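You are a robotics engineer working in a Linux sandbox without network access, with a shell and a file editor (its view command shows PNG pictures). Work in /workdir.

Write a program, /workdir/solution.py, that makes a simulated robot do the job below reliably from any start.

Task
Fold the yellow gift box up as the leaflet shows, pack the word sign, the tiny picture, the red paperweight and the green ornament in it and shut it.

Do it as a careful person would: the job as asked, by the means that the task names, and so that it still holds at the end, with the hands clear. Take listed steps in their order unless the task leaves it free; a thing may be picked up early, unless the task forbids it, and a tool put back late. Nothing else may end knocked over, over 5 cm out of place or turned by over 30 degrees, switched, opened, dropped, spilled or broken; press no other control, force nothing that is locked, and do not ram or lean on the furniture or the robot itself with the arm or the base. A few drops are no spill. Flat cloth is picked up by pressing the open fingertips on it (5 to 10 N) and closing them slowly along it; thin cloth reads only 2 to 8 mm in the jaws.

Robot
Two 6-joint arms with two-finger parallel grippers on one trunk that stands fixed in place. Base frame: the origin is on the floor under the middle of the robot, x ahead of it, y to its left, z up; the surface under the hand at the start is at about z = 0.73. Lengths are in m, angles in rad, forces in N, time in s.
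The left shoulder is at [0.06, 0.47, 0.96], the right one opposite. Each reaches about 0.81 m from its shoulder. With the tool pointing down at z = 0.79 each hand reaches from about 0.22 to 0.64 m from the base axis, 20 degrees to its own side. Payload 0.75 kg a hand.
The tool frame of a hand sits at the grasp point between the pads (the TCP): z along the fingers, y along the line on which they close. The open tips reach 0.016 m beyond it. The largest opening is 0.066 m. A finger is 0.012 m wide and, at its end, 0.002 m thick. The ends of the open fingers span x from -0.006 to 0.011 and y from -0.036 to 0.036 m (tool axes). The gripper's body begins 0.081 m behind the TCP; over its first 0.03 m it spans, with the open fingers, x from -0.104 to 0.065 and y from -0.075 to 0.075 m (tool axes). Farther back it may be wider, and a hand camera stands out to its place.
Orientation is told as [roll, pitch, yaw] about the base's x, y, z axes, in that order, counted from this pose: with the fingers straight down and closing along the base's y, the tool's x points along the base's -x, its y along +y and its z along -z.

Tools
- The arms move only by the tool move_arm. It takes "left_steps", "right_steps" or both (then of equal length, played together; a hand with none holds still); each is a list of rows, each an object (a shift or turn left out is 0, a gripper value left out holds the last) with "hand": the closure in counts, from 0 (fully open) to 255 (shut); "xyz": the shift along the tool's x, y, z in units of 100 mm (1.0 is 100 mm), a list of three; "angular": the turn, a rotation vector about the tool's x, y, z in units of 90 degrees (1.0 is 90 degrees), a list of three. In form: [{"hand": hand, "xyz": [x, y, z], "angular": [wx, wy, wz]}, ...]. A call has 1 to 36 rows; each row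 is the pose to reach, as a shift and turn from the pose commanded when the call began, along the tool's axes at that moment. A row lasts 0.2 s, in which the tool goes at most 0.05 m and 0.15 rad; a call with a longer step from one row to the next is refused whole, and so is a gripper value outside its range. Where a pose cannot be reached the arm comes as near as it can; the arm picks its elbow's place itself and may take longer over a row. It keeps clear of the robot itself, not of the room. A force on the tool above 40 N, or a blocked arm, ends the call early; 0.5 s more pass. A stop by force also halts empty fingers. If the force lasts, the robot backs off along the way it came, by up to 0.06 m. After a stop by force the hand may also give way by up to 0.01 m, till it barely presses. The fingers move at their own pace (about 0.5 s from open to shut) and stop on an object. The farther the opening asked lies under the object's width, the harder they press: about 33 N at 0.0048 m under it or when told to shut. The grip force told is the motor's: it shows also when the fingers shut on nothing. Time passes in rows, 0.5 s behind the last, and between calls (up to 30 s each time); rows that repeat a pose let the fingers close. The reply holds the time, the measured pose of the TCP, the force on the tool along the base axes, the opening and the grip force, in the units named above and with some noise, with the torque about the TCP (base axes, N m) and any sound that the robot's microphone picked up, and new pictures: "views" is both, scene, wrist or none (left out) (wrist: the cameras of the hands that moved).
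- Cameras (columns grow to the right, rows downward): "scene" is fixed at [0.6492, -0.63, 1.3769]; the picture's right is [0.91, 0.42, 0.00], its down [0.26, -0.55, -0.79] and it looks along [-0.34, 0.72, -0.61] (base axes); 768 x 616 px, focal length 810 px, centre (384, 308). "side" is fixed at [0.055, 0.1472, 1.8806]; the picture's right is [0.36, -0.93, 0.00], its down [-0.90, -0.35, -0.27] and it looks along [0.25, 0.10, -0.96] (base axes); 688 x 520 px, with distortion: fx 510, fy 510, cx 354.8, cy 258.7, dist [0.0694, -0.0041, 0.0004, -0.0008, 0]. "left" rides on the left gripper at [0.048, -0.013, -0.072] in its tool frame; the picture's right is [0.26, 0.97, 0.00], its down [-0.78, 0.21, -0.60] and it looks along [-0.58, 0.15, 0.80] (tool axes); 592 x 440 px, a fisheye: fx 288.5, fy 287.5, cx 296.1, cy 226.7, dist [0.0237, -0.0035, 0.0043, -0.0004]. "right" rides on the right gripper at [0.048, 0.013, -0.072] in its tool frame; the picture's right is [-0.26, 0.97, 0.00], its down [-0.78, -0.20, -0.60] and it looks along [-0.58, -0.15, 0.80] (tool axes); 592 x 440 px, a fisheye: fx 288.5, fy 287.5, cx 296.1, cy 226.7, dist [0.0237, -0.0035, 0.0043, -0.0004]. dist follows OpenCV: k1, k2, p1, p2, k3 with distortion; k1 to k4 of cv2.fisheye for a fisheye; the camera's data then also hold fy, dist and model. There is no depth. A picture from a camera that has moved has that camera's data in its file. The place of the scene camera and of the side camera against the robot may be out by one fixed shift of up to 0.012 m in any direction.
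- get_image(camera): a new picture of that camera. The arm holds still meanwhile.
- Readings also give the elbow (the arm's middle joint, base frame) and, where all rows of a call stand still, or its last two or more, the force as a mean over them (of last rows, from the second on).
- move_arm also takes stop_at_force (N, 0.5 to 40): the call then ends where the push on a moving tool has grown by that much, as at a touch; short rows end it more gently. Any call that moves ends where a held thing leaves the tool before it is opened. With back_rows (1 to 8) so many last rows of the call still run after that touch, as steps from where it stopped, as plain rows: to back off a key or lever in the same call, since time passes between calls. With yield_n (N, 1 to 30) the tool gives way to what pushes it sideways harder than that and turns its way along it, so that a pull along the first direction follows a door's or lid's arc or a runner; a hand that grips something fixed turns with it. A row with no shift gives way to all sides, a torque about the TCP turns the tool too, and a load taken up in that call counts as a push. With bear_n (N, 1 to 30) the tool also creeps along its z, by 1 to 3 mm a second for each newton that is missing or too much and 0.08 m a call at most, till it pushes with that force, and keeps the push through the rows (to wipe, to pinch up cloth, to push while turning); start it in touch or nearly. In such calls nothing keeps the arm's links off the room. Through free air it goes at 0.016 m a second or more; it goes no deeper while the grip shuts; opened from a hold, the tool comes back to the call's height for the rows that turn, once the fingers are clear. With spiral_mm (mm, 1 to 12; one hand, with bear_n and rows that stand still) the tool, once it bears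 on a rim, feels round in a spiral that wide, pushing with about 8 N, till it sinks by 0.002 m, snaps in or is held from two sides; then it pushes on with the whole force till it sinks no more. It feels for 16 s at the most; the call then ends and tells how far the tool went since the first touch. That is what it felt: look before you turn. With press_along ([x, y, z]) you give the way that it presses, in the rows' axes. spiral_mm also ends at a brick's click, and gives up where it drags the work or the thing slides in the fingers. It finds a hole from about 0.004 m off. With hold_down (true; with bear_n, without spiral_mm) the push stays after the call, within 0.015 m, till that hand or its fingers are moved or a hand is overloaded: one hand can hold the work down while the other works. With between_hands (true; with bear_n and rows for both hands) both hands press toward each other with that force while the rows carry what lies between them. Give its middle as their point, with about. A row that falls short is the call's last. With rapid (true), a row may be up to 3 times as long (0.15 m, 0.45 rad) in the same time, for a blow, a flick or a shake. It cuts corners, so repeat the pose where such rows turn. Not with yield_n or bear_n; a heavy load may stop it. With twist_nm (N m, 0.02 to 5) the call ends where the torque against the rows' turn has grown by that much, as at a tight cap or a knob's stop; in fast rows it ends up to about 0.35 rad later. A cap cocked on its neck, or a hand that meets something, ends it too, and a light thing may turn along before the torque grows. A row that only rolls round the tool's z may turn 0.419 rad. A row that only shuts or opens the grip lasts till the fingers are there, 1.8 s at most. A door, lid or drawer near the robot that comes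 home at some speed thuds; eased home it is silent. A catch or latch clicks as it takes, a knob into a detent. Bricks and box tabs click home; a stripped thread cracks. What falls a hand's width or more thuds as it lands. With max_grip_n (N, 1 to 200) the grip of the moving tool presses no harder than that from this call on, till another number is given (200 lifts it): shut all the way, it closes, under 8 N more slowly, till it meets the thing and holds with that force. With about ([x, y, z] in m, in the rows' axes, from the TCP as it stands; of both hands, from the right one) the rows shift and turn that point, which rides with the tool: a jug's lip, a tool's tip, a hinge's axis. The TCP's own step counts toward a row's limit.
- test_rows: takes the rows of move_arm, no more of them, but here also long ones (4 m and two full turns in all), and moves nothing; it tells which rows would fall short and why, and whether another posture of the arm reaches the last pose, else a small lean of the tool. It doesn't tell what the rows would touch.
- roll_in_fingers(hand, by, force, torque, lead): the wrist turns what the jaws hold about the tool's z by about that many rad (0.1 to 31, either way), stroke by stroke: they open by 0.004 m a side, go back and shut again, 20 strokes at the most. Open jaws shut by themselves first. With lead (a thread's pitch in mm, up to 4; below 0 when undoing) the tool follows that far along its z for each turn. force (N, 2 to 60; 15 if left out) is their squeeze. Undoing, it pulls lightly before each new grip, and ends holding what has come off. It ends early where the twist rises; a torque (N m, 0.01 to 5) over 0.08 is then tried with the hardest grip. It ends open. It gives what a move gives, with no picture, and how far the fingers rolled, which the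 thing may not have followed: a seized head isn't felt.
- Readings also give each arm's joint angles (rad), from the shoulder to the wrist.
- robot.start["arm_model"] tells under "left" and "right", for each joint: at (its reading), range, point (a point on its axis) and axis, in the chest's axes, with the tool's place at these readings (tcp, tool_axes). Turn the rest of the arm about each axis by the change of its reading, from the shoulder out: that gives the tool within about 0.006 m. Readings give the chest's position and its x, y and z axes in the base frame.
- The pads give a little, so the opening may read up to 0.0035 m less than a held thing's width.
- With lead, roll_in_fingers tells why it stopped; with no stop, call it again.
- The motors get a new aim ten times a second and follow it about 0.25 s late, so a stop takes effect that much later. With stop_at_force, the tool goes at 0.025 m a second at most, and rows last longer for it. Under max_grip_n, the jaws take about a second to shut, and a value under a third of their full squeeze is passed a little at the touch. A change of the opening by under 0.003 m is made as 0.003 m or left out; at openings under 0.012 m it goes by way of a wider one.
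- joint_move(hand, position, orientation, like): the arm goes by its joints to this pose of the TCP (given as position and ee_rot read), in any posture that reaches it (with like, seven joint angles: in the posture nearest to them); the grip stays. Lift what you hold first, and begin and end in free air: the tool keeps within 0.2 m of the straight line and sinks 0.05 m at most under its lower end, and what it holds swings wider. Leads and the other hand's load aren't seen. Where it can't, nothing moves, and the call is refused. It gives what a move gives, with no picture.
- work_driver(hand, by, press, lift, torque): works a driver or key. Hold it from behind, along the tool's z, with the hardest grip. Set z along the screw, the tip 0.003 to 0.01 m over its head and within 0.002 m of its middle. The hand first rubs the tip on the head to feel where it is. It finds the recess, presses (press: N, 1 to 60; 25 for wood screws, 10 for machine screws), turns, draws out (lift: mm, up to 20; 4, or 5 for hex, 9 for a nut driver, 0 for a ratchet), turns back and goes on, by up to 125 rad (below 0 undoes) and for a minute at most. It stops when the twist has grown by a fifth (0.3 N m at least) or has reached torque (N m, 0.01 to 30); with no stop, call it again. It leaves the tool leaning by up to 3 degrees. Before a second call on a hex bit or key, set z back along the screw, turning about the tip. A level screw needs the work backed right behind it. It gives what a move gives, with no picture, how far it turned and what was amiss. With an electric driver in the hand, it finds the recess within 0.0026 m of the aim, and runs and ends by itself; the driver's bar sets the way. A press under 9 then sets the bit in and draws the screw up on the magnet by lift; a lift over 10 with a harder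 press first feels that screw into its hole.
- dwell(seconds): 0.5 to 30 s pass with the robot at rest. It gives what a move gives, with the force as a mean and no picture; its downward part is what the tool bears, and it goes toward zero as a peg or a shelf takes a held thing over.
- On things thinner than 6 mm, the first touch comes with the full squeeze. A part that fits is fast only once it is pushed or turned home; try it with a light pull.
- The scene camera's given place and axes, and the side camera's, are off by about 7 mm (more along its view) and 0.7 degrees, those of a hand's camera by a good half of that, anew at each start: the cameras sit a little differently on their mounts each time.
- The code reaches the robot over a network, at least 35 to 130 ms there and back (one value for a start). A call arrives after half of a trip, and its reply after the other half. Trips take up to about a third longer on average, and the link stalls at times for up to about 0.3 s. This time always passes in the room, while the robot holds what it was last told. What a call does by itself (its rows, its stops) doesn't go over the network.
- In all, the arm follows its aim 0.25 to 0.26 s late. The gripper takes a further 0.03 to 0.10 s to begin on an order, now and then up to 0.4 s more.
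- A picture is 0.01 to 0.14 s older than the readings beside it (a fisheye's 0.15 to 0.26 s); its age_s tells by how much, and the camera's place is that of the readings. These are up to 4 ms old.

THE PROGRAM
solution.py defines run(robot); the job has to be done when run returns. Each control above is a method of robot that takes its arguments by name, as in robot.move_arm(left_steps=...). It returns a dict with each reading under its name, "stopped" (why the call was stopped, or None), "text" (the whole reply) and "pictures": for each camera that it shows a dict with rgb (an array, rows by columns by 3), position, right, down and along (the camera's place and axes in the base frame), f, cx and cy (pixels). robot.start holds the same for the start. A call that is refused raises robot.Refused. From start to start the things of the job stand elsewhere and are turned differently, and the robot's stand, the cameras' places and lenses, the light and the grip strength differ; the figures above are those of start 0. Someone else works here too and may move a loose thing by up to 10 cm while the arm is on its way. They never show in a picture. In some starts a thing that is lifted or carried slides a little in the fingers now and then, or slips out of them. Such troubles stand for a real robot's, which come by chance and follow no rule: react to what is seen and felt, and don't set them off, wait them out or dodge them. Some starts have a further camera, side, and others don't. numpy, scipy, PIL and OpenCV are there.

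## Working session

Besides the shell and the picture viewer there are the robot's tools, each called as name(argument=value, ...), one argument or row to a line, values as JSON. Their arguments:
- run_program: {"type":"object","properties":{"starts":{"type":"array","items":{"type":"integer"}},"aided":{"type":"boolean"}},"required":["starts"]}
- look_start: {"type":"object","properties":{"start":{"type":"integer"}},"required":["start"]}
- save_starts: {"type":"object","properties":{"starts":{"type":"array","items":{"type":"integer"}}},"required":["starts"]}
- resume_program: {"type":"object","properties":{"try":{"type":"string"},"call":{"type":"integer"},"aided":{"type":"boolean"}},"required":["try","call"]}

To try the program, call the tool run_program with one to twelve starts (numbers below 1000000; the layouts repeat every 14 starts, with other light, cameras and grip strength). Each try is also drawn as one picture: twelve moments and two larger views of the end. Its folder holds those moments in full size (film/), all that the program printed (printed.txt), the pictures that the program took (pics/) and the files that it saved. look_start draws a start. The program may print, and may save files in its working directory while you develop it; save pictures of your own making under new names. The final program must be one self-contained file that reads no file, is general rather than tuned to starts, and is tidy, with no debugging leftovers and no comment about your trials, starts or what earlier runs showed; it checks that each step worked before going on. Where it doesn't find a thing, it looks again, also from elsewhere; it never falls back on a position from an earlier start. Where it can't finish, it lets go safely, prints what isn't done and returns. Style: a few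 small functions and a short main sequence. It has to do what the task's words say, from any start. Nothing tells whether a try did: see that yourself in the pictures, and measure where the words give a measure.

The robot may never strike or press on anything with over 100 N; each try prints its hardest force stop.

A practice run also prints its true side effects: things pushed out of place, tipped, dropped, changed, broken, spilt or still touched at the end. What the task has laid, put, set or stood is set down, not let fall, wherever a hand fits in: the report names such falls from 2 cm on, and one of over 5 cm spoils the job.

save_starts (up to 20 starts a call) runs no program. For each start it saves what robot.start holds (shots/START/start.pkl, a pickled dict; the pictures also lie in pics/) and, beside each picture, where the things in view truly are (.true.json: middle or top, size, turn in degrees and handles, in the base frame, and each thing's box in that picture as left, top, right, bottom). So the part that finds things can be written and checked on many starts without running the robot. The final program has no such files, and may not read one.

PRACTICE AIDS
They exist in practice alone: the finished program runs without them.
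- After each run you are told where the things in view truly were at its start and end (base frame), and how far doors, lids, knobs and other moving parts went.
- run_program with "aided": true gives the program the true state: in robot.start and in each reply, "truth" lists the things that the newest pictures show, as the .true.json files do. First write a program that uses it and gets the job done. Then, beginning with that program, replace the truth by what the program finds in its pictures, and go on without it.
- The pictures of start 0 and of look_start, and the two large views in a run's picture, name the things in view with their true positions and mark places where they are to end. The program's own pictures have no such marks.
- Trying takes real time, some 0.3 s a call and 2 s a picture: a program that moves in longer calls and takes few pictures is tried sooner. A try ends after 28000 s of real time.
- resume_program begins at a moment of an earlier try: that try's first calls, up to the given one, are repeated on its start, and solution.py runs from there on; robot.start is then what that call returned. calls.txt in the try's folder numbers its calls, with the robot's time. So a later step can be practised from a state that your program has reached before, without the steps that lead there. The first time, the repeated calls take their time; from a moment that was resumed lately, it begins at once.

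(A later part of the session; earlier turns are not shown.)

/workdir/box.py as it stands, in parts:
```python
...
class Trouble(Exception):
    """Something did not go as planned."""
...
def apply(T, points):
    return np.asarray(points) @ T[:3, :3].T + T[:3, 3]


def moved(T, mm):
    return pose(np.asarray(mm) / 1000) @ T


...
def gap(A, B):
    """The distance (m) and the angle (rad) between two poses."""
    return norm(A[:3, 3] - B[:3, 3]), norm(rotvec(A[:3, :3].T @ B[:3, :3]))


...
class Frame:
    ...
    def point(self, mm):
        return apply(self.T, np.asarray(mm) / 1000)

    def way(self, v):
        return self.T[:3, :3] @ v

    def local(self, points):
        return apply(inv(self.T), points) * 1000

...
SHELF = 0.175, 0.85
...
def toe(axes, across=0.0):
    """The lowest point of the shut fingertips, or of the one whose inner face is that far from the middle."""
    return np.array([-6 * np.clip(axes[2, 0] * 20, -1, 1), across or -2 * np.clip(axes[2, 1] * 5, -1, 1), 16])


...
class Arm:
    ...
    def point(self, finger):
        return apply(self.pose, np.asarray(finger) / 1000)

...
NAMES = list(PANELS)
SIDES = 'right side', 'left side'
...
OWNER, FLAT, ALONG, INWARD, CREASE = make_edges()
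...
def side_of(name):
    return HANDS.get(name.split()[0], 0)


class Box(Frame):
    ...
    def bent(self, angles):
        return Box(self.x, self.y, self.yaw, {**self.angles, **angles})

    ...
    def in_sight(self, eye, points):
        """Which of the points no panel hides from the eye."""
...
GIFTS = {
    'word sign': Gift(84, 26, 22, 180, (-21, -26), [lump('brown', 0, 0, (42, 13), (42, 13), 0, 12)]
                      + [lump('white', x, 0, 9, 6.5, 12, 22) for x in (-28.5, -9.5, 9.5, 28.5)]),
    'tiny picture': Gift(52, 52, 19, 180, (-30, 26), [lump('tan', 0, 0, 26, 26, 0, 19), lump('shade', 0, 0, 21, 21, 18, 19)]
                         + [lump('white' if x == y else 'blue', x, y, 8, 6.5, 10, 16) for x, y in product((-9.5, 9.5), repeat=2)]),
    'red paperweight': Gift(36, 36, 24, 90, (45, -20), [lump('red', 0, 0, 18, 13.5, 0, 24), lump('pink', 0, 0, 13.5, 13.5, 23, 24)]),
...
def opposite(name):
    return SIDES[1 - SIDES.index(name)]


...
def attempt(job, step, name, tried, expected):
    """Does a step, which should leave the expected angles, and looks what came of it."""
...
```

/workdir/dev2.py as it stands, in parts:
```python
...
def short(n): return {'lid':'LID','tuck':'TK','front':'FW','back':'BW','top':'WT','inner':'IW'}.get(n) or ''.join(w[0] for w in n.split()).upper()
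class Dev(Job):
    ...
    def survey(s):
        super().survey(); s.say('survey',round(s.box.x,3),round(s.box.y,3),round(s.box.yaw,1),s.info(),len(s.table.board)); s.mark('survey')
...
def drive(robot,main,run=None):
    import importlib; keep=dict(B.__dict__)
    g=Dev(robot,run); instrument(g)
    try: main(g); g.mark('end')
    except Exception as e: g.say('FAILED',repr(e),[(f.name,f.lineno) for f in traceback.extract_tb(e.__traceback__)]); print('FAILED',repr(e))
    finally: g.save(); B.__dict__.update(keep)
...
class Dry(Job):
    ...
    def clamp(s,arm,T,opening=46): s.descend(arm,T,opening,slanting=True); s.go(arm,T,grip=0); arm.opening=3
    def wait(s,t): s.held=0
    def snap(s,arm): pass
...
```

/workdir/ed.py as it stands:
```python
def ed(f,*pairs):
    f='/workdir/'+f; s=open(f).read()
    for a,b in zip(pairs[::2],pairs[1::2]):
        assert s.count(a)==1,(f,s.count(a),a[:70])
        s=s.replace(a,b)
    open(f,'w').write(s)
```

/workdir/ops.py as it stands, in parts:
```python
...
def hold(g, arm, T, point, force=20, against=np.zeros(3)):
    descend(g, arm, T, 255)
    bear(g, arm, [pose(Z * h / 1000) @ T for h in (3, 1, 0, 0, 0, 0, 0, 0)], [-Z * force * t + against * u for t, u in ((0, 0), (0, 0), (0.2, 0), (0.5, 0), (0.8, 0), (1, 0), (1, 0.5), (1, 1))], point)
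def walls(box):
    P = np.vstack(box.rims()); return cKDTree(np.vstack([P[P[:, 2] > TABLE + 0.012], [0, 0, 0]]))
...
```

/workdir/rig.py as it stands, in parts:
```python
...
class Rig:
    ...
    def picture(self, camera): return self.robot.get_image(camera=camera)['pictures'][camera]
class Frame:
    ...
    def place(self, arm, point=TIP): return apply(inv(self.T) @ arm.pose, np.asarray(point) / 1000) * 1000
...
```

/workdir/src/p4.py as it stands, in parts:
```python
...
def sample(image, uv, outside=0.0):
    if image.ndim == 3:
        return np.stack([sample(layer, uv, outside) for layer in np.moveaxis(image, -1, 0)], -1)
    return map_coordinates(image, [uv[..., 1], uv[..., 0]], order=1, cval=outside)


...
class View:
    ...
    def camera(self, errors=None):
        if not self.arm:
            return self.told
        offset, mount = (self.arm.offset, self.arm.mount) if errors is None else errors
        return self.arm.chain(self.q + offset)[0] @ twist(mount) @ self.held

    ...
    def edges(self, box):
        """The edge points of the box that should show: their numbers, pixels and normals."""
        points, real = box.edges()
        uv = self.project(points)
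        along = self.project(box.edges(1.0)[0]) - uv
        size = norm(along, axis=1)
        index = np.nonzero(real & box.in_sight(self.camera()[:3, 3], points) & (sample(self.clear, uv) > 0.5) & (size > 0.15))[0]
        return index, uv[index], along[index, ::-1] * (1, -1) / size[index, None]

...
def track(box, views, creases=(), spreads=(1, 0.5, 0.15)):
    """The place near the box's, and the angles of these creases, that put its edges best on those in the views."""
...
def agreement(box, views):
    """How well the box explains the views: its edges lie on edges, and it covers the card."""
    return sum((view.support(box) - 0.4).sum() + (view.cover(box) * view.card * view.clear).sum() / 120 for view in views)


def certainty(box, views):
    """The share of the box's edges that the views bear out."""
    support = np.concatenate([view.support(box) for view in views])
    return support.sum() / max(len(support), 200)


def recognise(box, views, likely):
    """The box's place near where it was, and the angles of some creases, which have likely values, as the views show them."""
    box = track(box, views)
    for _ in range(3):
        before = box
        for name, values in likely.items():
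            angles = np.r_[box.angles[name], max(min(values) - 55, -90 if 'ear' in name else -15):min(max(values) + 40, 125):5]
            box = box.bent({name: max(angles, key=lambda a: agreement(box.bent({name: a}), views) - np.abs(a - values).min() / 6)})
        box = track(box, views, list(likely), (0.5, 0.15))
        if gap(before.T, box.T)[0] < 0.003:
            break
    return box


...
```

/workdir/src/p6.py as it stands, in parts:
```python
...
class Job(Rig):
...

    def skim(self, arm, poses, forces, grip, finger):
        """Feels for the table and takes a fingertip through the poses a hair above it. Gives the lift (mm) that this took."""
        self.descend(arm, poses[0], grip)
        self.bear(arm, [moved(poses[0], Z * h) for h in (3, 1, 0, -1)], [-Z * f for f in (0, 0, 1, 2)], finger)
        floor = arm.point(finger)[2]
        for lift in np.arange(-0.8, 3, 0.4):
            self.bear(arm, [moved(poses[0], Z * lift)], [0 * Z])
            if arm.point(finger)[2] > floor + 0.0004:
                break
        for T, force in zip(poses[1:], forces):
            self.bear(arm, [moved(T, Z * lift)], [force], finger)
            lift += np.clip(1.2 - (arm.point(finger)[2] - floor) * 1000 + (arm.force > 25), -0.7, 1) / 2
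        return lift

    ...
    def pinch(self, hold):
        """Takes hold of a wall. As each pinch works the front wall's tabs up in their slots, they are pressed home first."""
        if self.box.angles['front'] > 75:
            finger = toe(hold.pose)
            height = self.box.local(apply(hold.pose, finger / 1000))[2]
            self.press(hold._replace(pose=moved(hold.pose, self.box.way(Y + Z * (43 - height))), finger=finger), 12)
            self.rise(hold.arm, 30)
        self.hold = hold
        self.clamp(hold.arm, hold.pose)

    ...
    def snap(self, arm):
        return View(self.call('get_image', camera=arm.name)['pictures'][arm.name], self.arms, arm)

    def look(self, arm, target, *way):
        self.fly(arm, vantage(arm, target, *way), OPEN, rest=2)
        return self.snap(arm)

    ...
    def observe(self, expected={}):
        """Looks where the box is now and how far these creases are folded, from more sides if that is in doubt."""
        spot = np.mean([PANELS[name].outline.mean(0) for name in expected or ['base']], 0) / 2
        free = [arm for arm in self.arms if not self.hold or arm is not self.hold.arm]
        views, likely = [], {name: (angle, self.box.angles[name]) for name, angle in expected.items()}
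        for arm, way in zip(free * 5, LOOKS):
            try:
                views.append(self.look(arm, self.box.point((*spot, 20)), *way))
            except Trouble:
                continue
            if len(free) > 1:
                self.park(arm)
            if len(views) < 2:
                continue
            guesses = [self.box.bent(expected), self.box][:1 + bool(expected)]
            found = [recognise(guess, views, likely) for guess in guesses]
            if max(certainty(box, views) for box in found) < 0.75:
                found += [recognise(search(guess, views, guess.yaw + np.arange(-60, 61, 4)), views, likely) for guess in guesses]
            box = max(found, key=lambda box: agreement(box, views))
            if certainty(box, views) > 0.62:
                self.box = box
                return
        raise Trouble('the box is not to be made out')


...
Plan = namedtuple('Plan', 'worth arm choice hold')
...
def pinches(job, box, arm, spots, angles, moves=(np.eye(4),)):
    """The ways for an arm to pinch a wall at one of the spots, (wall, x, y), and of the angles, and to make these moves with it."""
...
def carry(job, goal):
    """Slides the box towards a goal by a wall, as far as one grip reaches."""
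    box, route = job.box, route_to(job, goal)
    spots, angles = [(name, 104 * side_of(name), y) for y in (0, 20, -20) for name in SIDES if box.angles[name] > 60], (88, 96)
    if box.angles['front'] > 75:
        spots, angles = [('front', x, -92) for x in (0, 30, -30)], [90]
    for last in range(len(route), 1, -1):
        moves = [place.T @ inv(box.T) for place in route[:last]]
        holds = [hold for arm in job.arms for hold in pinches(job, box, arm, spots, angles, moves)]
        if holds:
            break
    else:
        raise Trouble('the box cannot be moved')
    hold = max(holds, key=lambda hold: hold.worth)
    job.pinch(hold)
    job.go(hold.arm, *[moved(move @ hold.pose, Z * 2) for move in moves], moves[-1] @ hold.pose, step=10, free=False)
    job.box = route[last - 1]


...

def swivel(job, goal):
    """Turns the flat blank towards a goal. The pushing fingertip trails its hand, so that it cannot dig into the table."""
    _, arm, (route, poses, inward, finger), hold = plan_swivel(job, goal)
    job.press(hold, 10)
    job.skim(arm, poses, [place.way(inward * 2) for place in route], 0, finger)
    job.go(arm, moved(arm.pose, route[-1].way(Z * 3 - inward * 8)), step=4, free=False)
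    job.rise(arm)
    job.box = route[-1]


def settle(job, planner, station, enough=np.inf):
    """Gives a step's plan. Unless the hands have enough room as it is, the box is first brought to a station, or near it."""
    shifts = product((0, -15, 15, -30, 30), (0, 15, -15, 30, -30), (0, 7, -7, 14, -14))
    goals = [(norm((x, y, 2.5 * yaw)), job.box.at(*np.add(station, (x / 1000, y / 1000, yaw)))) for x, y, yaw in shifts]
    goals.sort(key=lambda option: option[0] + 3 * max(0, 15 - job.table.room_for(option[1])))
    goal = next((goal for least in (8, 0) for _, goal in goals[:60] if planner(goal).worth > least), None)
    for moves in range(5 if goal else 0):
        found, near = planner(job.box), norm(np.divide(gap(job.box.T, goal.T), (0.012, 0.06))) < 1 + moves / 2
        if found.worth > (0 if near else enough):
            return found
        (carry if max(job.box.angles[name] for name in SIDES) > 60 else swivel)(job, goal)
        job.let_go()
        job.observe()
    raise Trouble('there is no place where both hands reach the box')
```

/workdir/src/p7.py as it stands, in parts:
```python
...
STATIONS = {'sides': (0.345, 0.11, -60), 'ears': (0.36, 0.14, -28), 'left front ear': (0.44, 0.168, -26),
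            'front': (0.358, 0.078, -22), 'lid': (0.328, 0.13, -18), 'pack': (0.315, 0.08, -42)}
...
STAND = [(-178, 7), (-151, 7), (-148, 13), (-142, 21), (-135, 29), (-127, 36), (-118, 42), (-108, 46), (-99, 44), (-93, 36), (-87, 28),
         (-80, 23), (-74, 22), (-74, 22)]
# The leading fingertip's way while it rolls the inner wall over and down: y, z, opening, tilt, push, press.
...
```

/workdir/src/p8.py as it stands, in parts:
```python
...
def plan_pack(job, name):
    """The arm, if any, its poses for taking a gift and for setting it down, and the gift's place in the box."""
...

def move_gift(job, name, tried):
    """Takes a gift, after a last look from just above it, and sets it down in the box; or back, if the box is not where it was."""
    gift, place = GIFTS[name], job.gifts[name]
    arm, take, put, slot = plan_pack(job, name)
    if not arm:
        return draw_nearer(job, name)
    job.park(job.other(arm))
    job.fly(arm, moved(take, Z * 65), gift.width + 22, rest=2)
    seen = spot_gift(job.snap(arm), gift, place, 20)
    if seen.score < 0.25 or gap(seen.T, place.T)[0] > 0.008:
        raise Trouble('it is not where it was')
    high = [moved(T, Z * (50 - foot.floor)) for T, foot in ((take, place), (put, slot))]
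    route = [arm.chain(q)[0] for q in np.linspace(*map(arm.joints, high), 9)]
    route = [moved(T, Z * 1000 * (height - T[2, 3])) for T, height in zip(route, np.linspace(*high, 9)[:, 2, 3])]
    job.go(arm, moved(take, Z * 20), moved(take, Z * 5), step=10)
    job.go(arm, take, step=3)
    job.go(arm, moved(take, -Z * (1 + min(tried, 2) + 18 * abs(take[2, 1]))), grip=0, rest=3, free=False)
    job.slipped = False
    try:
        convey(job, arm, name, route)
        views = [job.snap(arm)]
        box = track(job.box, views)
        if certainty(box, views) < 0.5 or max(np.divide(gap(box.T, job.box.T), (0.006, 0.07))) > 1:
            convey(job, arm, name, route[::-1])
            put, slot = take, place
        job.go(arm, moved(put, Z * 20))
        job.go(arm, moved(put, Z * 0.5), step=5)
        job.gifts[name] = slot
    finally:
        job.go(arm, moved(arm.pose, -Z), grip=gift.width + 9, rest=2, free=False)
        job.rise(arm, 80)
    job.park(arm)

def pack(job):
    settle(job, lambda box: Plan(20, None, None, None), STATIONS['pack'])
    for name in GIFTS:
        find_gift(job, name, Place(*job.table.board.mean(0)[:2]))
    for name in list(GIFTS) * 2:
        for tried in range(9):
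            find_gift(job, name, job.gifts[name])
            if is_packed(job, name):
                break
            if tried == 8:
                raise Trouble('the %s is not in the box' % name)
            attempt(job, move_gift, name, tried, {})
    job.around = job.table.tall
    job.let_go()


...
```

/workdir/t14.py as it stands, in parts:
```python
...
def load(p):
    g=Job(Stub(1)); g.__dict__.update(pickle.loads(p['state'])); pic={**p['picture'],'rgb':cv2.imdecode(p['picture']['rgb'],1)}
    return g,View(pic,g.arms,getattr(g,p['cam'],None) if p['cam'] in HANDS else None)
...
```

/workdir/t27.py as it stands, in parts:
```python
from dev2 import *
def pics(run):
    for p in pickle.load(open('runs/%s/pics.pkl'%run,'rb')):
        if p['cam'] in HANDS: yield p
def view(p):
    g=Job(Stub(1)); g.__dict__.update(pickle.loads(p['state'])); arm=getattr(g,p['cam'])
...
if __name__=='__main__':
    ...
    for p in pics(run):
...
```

View /workdir/pics/m.png

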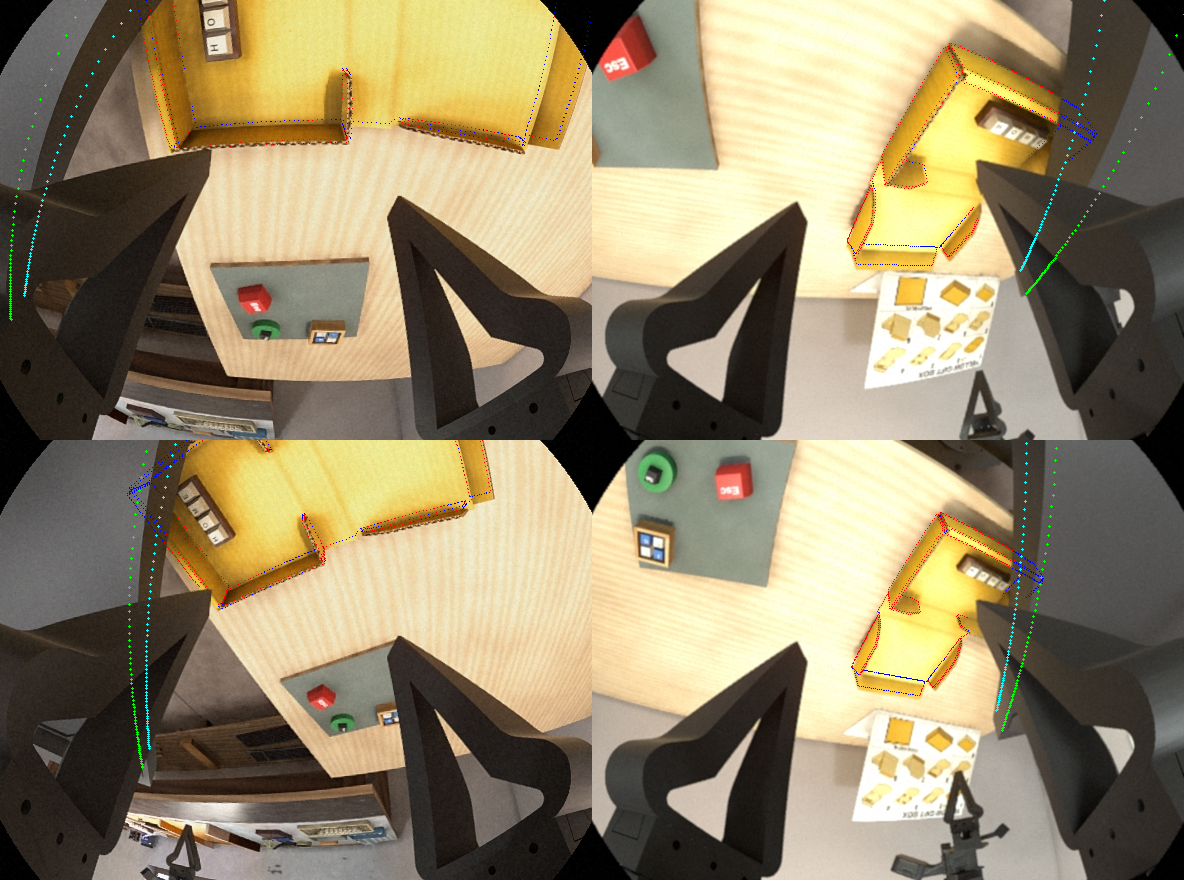

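```bash
cd /workdir; python3 - <<'E'
from ed import ed
ed('src/p4.py',"""        index = np.nonzero(real & box.in_sight(self.camera()[:3, 3], points) & (sample(self.clear, uv) > 0.5) & (size > 0.15))[0]
""","""        shown = box.in_sight(self.camera()[:3, 3], points) & (sample(self.clear, uv) > 0.5) & (points[:, 0] > SHELF[0] + 0.01)
        index = np.nonzero(real & shown & (size > 0.15))[0]
""","""def recognise(box,""",'''def doubtful(box, views, name):
    """Whether the views leave many of a panel's edges unsupported."""
    support = np.concatenate([view.support(box)[OWNER[view.edges(box)[0]] == NAMES.index(name)] for view in views])
    return (0.55 - support).sum() > 1


def recognise(box,''',
"max(min(values) - 55, -90 if 'ear' in name else -15):min(max(values) + 40, 125):5]","-90 if 'ear' in name else -15:min(max(values) + 40, 125):5]")
ed('src/p6.py',"""        views, likely = [], {name: (angle, self.box.angles[name]) for name, angle in expected.items()}
""","""        box, views, likely = self.box, [], {name: (angle, self.box.angles[name]) for name, angle in expected.items()}
""","self.look(arm, self.box.point((*spot, 20)), *way)","self.look(arm, box.point((*spot, 20)), *way)",
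"""            if certainty(box, views) > 0.62:
                self.box = box
                return
        raise Trouble('the box is not to be made out')
""","""            if certainty(box, views) > 0.62 and not any(doubtful(box, views, name) for name in expected):
                break
        if len(views) < 2 or certainty(box, views) < 0.5:
            raise Trouble('the box is not to be made out')
        self.box = box
""",
'''    def skim(self, arm, poses, forces, grip, finger):
        """Feels for the table and takes a fingertip through the poses a hair above it.''','''    def skim(self, arm, poses, forces, grip, finger, hair=1.2):
        """Feels for the table and takes a fingertip through the poses a hair (mm) above it.''',
"[moved(poses[0], Z * h) for h in (3, 1, 0, -1)], [-Z * f for f in (0, 0, 1, 2)]","[moved(poses[0], Z * h) for h in (3, 1, 0, -1, -2)], [-Z * f for f in (0, 0, 1, 2.5, 4)]",
"np.clip(1.2 - (arm.point","np.clip(hair - (arm.point",
"def swivel(job, goal):","def swivel(job, goal, moves):",
"[place.way(inward * 2) for place in route], 0, finger)","[place.way(inward * 2) for place in route], 0, finger, 1.1 - 0.3 * moves)",
"""        (carry if max(job.box.angles[name] for name in SIDES) > 60 else swivel)(job, goal)
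""","""        if max(job.box.angles[name] for name in SIDES) > 60:
            carry(job, goal)
        else:
            swivel(job, goal, moves)
""",
"""        if self.box.angles['front'] > 75:
            finger = toe(hold.pose)
            height = self.box.local(apply(hold.pose, finger / 1000))[2]
""","""        finger = toe(hold.pose)
        _, y, height = self.box.local(apply(hold.pose, finger / 1000))
        if y < -60:
""",
'''    spots, angles = [(name, 104 * side_of(name), y) for y in (0, 20, -20) for name in SIDES if box.angles[name] > 60], (88, 96)
    if box.angles['front'] > 75:
        spots, angles = [('front', x, -92) for x in (0, 30, -30)], [90]
    for last in range(len(route), 1, -1):
        moves = [place.T @ inv(box.T) for place in route[:last]]
        holds = [hold for arm in job.arms for hold in pinches(job, box, arm, spots, angles, moves)]
''','''    walls = [([(name, 104 * side_of(name), y) for y in (0, 20, -20) for name in SIDES if box.angles[name] > 60], (88, 96))]
    if box.angles['front'] > 75:
        walls.insert(0, ([('front', x, -92) for x in (0, 30, -30)], [90]))
    for last, wall in sorted(product(range(len(route), 1, -1), walls), key=lambda option: 2.5 * walls.index(option[1]) - option[0]):
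        moves = [place.T @ inv(box.T) for place in route[:last]]
        holds = [hold for arm in job.arms for hold in pinches(job, box, arm, *wall, moves)]
''')
ed('src/p7.py',"(-80, 23), (-74, 22), (-74, 22)]","(-80, 23), (-74, 26), (-74, 28)]")
ed('src/p8.py','''        views = [job.snap(arm)]
        box = track(job.box, views)
        if certainty(box, views) < 0.5 or max(np.divide(gap(box.T, job.box.T), (0.006, 0.07))) > 1:
''','''        if not box_stays(job):
''','''def move_gift(job, name, tried):''','''def box_stays(job):
    """Whether the hands' cameras show the box where it was."""
    views = [job.snap(arm) for arm in job.arms]
    box = track(job.box, views, ['back', 'lid'])
    return certainty(box, views) > 0.42 and max(np.divide(gap(box.T, job.box.T), (0.011, 0.08))) < 1


def bring_to_pack(job):
    settle(job, lambda box: Plan(20, None, None, None), STATIONS['pack'])


def move_gift(job, name, tried):''',
"""    gift, place = GIFTS[name], job.gifts[name]
    arm, take, put, slot = plan_pack(job, name)
""","""    gift, place = GIFTS[name], job.gifts[name]
    arm, take, put, slot = plan_pack(job, name)
""",
"""def pack(job):
    settle(job, lambda box: Plan(20, None, None, None), STATIONS['pack'])
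""","""def pack(job):
    bring_to_pack(job)
""","""            attempt(job, move_gift, name, tried, {})
""","""            attempt(job, move_gift, name, tried, {crease: job.box.angles[crease] for crease in ('back', 'lid')})
            bring_to_pack(job)
""")
E
python3 build.py; cat > t35.py <<'E'
from t27 import *
L=pickle.load(open('runs/092_start11/log.pkl','rb'))
for ns,exp in (((220,223),{'right side':93,'right front ear':-40,'right back ear':-40}),((318,321),{'right back ear':88,'right side':86})):
    R=[view(p) for p in pics('092_start11') if p['n'] in ns]; g=R[0][0]; V=[r[1] for r in R]
    likely={n:(a,g.box.angles[n]) for n,a in exp.items()}
    for guess in (g.box.bent(exp),g.box):
        b=recognise(guess,V,likely); print({short(n):round(b.angles[n]) for n in exp},round(agreement(b,V)),[doubtful(b,V,n) for n in exp])
    print([(a,round(agreement(b.bent({'right back ear':a}),V))) for a in (-50,-45,-40,-35,0,37,90)])
E
python3 t35.py
```

```text
{'RS': 97, 'RFE': -41, 'RBE': 37} 1273 [np.False_, np.False_, np.True_]
{'RS': 97, 'RFE': -41, 'RBE': 37} 1276 [np.False_, np.False_, np.True_]
[(-50, 1251), (-45, 1256), (-40, 1260), (-35, 1263), (0, 1256), (37, 1275), (90, 1265)]
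{'RBE': -40, 'RS': 86} 1376 [np.False_, np.False_]
{'RBE': -39, 'RS': 87} 1358 [np.False_, np.False_]
[(-50, 1320), (-45, 1343), (-40, 1360), (-35, 1349), (0, 1333), (37, 1324), (90, 1349)]
```

```bash
cd /workdir; cat >> t35.py <<'E'
ims=[]
for p in pics('092_start11'):
    if p['n'] in (220,223,318,321):
        g,v=view(p); b=pickle.loads([l for l in L if l['n']>=p['n']][0]['state'])['box'].bent({'right back ear':-41}); i,uv,n=v.edges(b); s=v.support(b); m=OWNER[i]==NAMES.index('right back ear'); c=uv[m].mean(0).astype(int)
        im=cv2.resize(v.picture['rgb'][c[1]-40:c[1]+40,c[0]-40:c[0]+40,::-1],None,fx=4,fy=4); ca=cv2.resize(np.uint8(v.card[c[1]-40:c[1]+40,c[0]-40:c[0]+40]*100+120),None,fx=4,fy=4,interpolation=0)
        for q,w in zip(uv[m],s[m]): cv2.circle(im,tuple(int(x) for x in (q-c+40.5)*4),1,(255*int(w<.5),0,int(255*(w>=.5))),-1)
        ims.append(np.vstack([im,np.dstack([ca]*3)])); print(p['n'],m.sum(),s[m].mean())
cv2.imwrite('pics/m.png',np.hstack(ims))
E
python3 t35.py | tail -4
```

```text
220 58 0.17501186980353922
223 28 0.5774093003783607
318 46 0.7763942223072147
321 46 0.7619750442343206
```

View /workdir/pics/m.png

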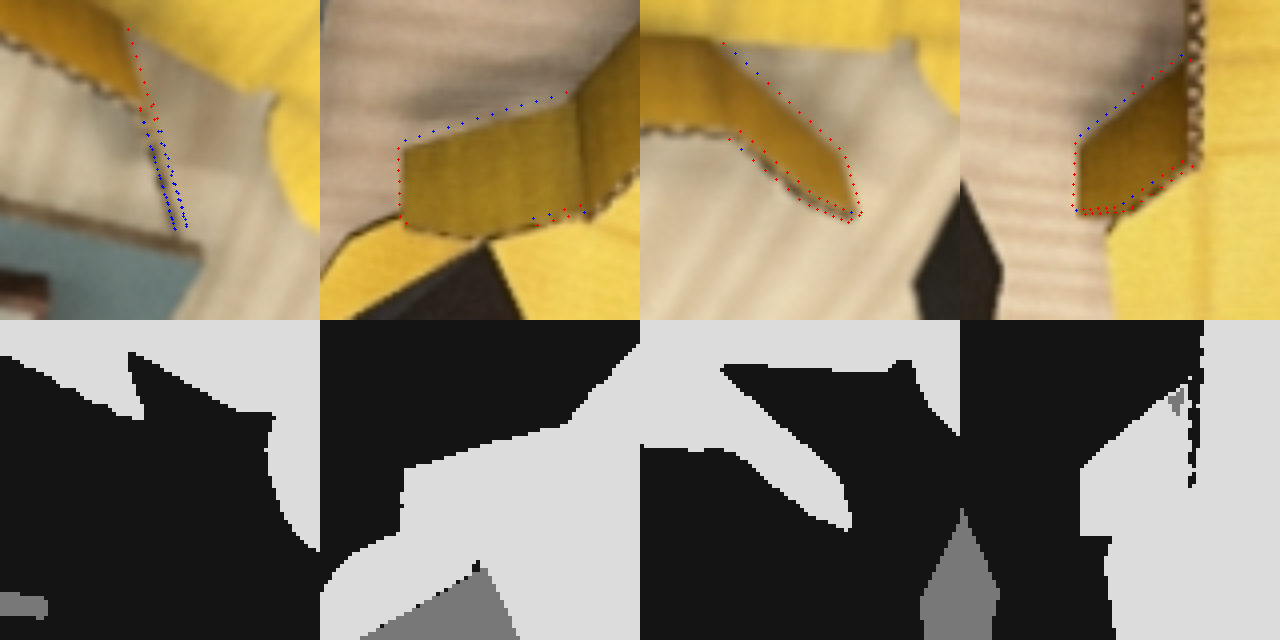

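```bash
cd /workdir; cat > solution.py <<'E'
import sys; sys.path.insert(0,'/workdir')
from dev2 import *
def main(g):
    g.survey()
    for name in SIDES:
        for t in range(2):
            if g.box.angles[name]<9: B.attempt(g,B.prise_side,name,t,{name:15,opposite(name):g.box.angles[opposite(name)]})
def run(robot): drive(robot,main)
E
sed -i 's/^    def wait(s,t): s.held=0/    def wait(s,t): s.held=0\n    def peek(s,*a): pass/' dev2.py; W=12 python3 t9.py "fold_sides(g)" "[0,2,5,7,9,13]" | cut -c1-700
```

```text
0:   plan_swivel 28 left piv [  0. -45.] to 0.347 0.104 -55 push [-118.  190.   15.]; 0.347 0.104 -55 22left50,1,1; 0.347 0.104 -55 27right-25,1; 0.347 0.104 -55 26righty-30,; 0.347 0.104 -55 22lefty10,[0; calls 173 near 31 t 14
2:   plan_swivel 29 left piv [105. -45.] to 0.345 0.117 -55 push [-118.  190.   15.]; 0.345 0.117 -55 25left50,1,1; 0.345 0.117 -55 27right-25,1; 0.345 0.117 -55 26righty-30,; 0.345 0.117 -55 22lefty10,[0; calls 173 near 32 t 14
5:  0.327 -0.025 -89 29left0,1,1h; 0.327 -0.025 -89 22right0,1,-; 0.327 -0.025 -89 26lefty10,[0;  carry ; 0.345 0.110 -60 25righty-30,; calls 150 near 29 t 20
7:  0.356 0.200 -56 25left0,1,1h;  plan_swivel 9 left piv [-50. -90.] to 0.350 0.154 -82 push [-122.  190.   17.]; 0.350 0.154 -82 29right-25,1; 0.350 0.154 -82 26lefty10,[0; 0.350 0.154 -82 24righty-30,; calls 173 near 33 t 13
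9:   plan_swivel 19 left piv [-105.  -45.] to 0.372 0.094 -65 push [-122.  190.   17.]; 0.372 0.094 -65 29left0,1,1h; 0.372 0.094 -65 27right0,1,1; 0.372 0.094 -65 26righty-30,; 0.372 0.094 -65 25lefty30,[0; calls 173 near 32 t 13
13:  0.364 0.205 -74 27left0,1,1h;  plan_swivel 15 left piv [105.   0.] to 0.315 0.174 -42 push [122. 190.  17.];  plan_swivel 26 left piv [  -0. -135.] to 0.350 0.124 -68 push [-118.  190.   15.]; 0.350 0.124 -68 22right0,1,1; 0.350 0.124 -68 26lefty10,[0; 0.350 0.124 -68 22righty-10,; calls 208 near 28 t 16
```

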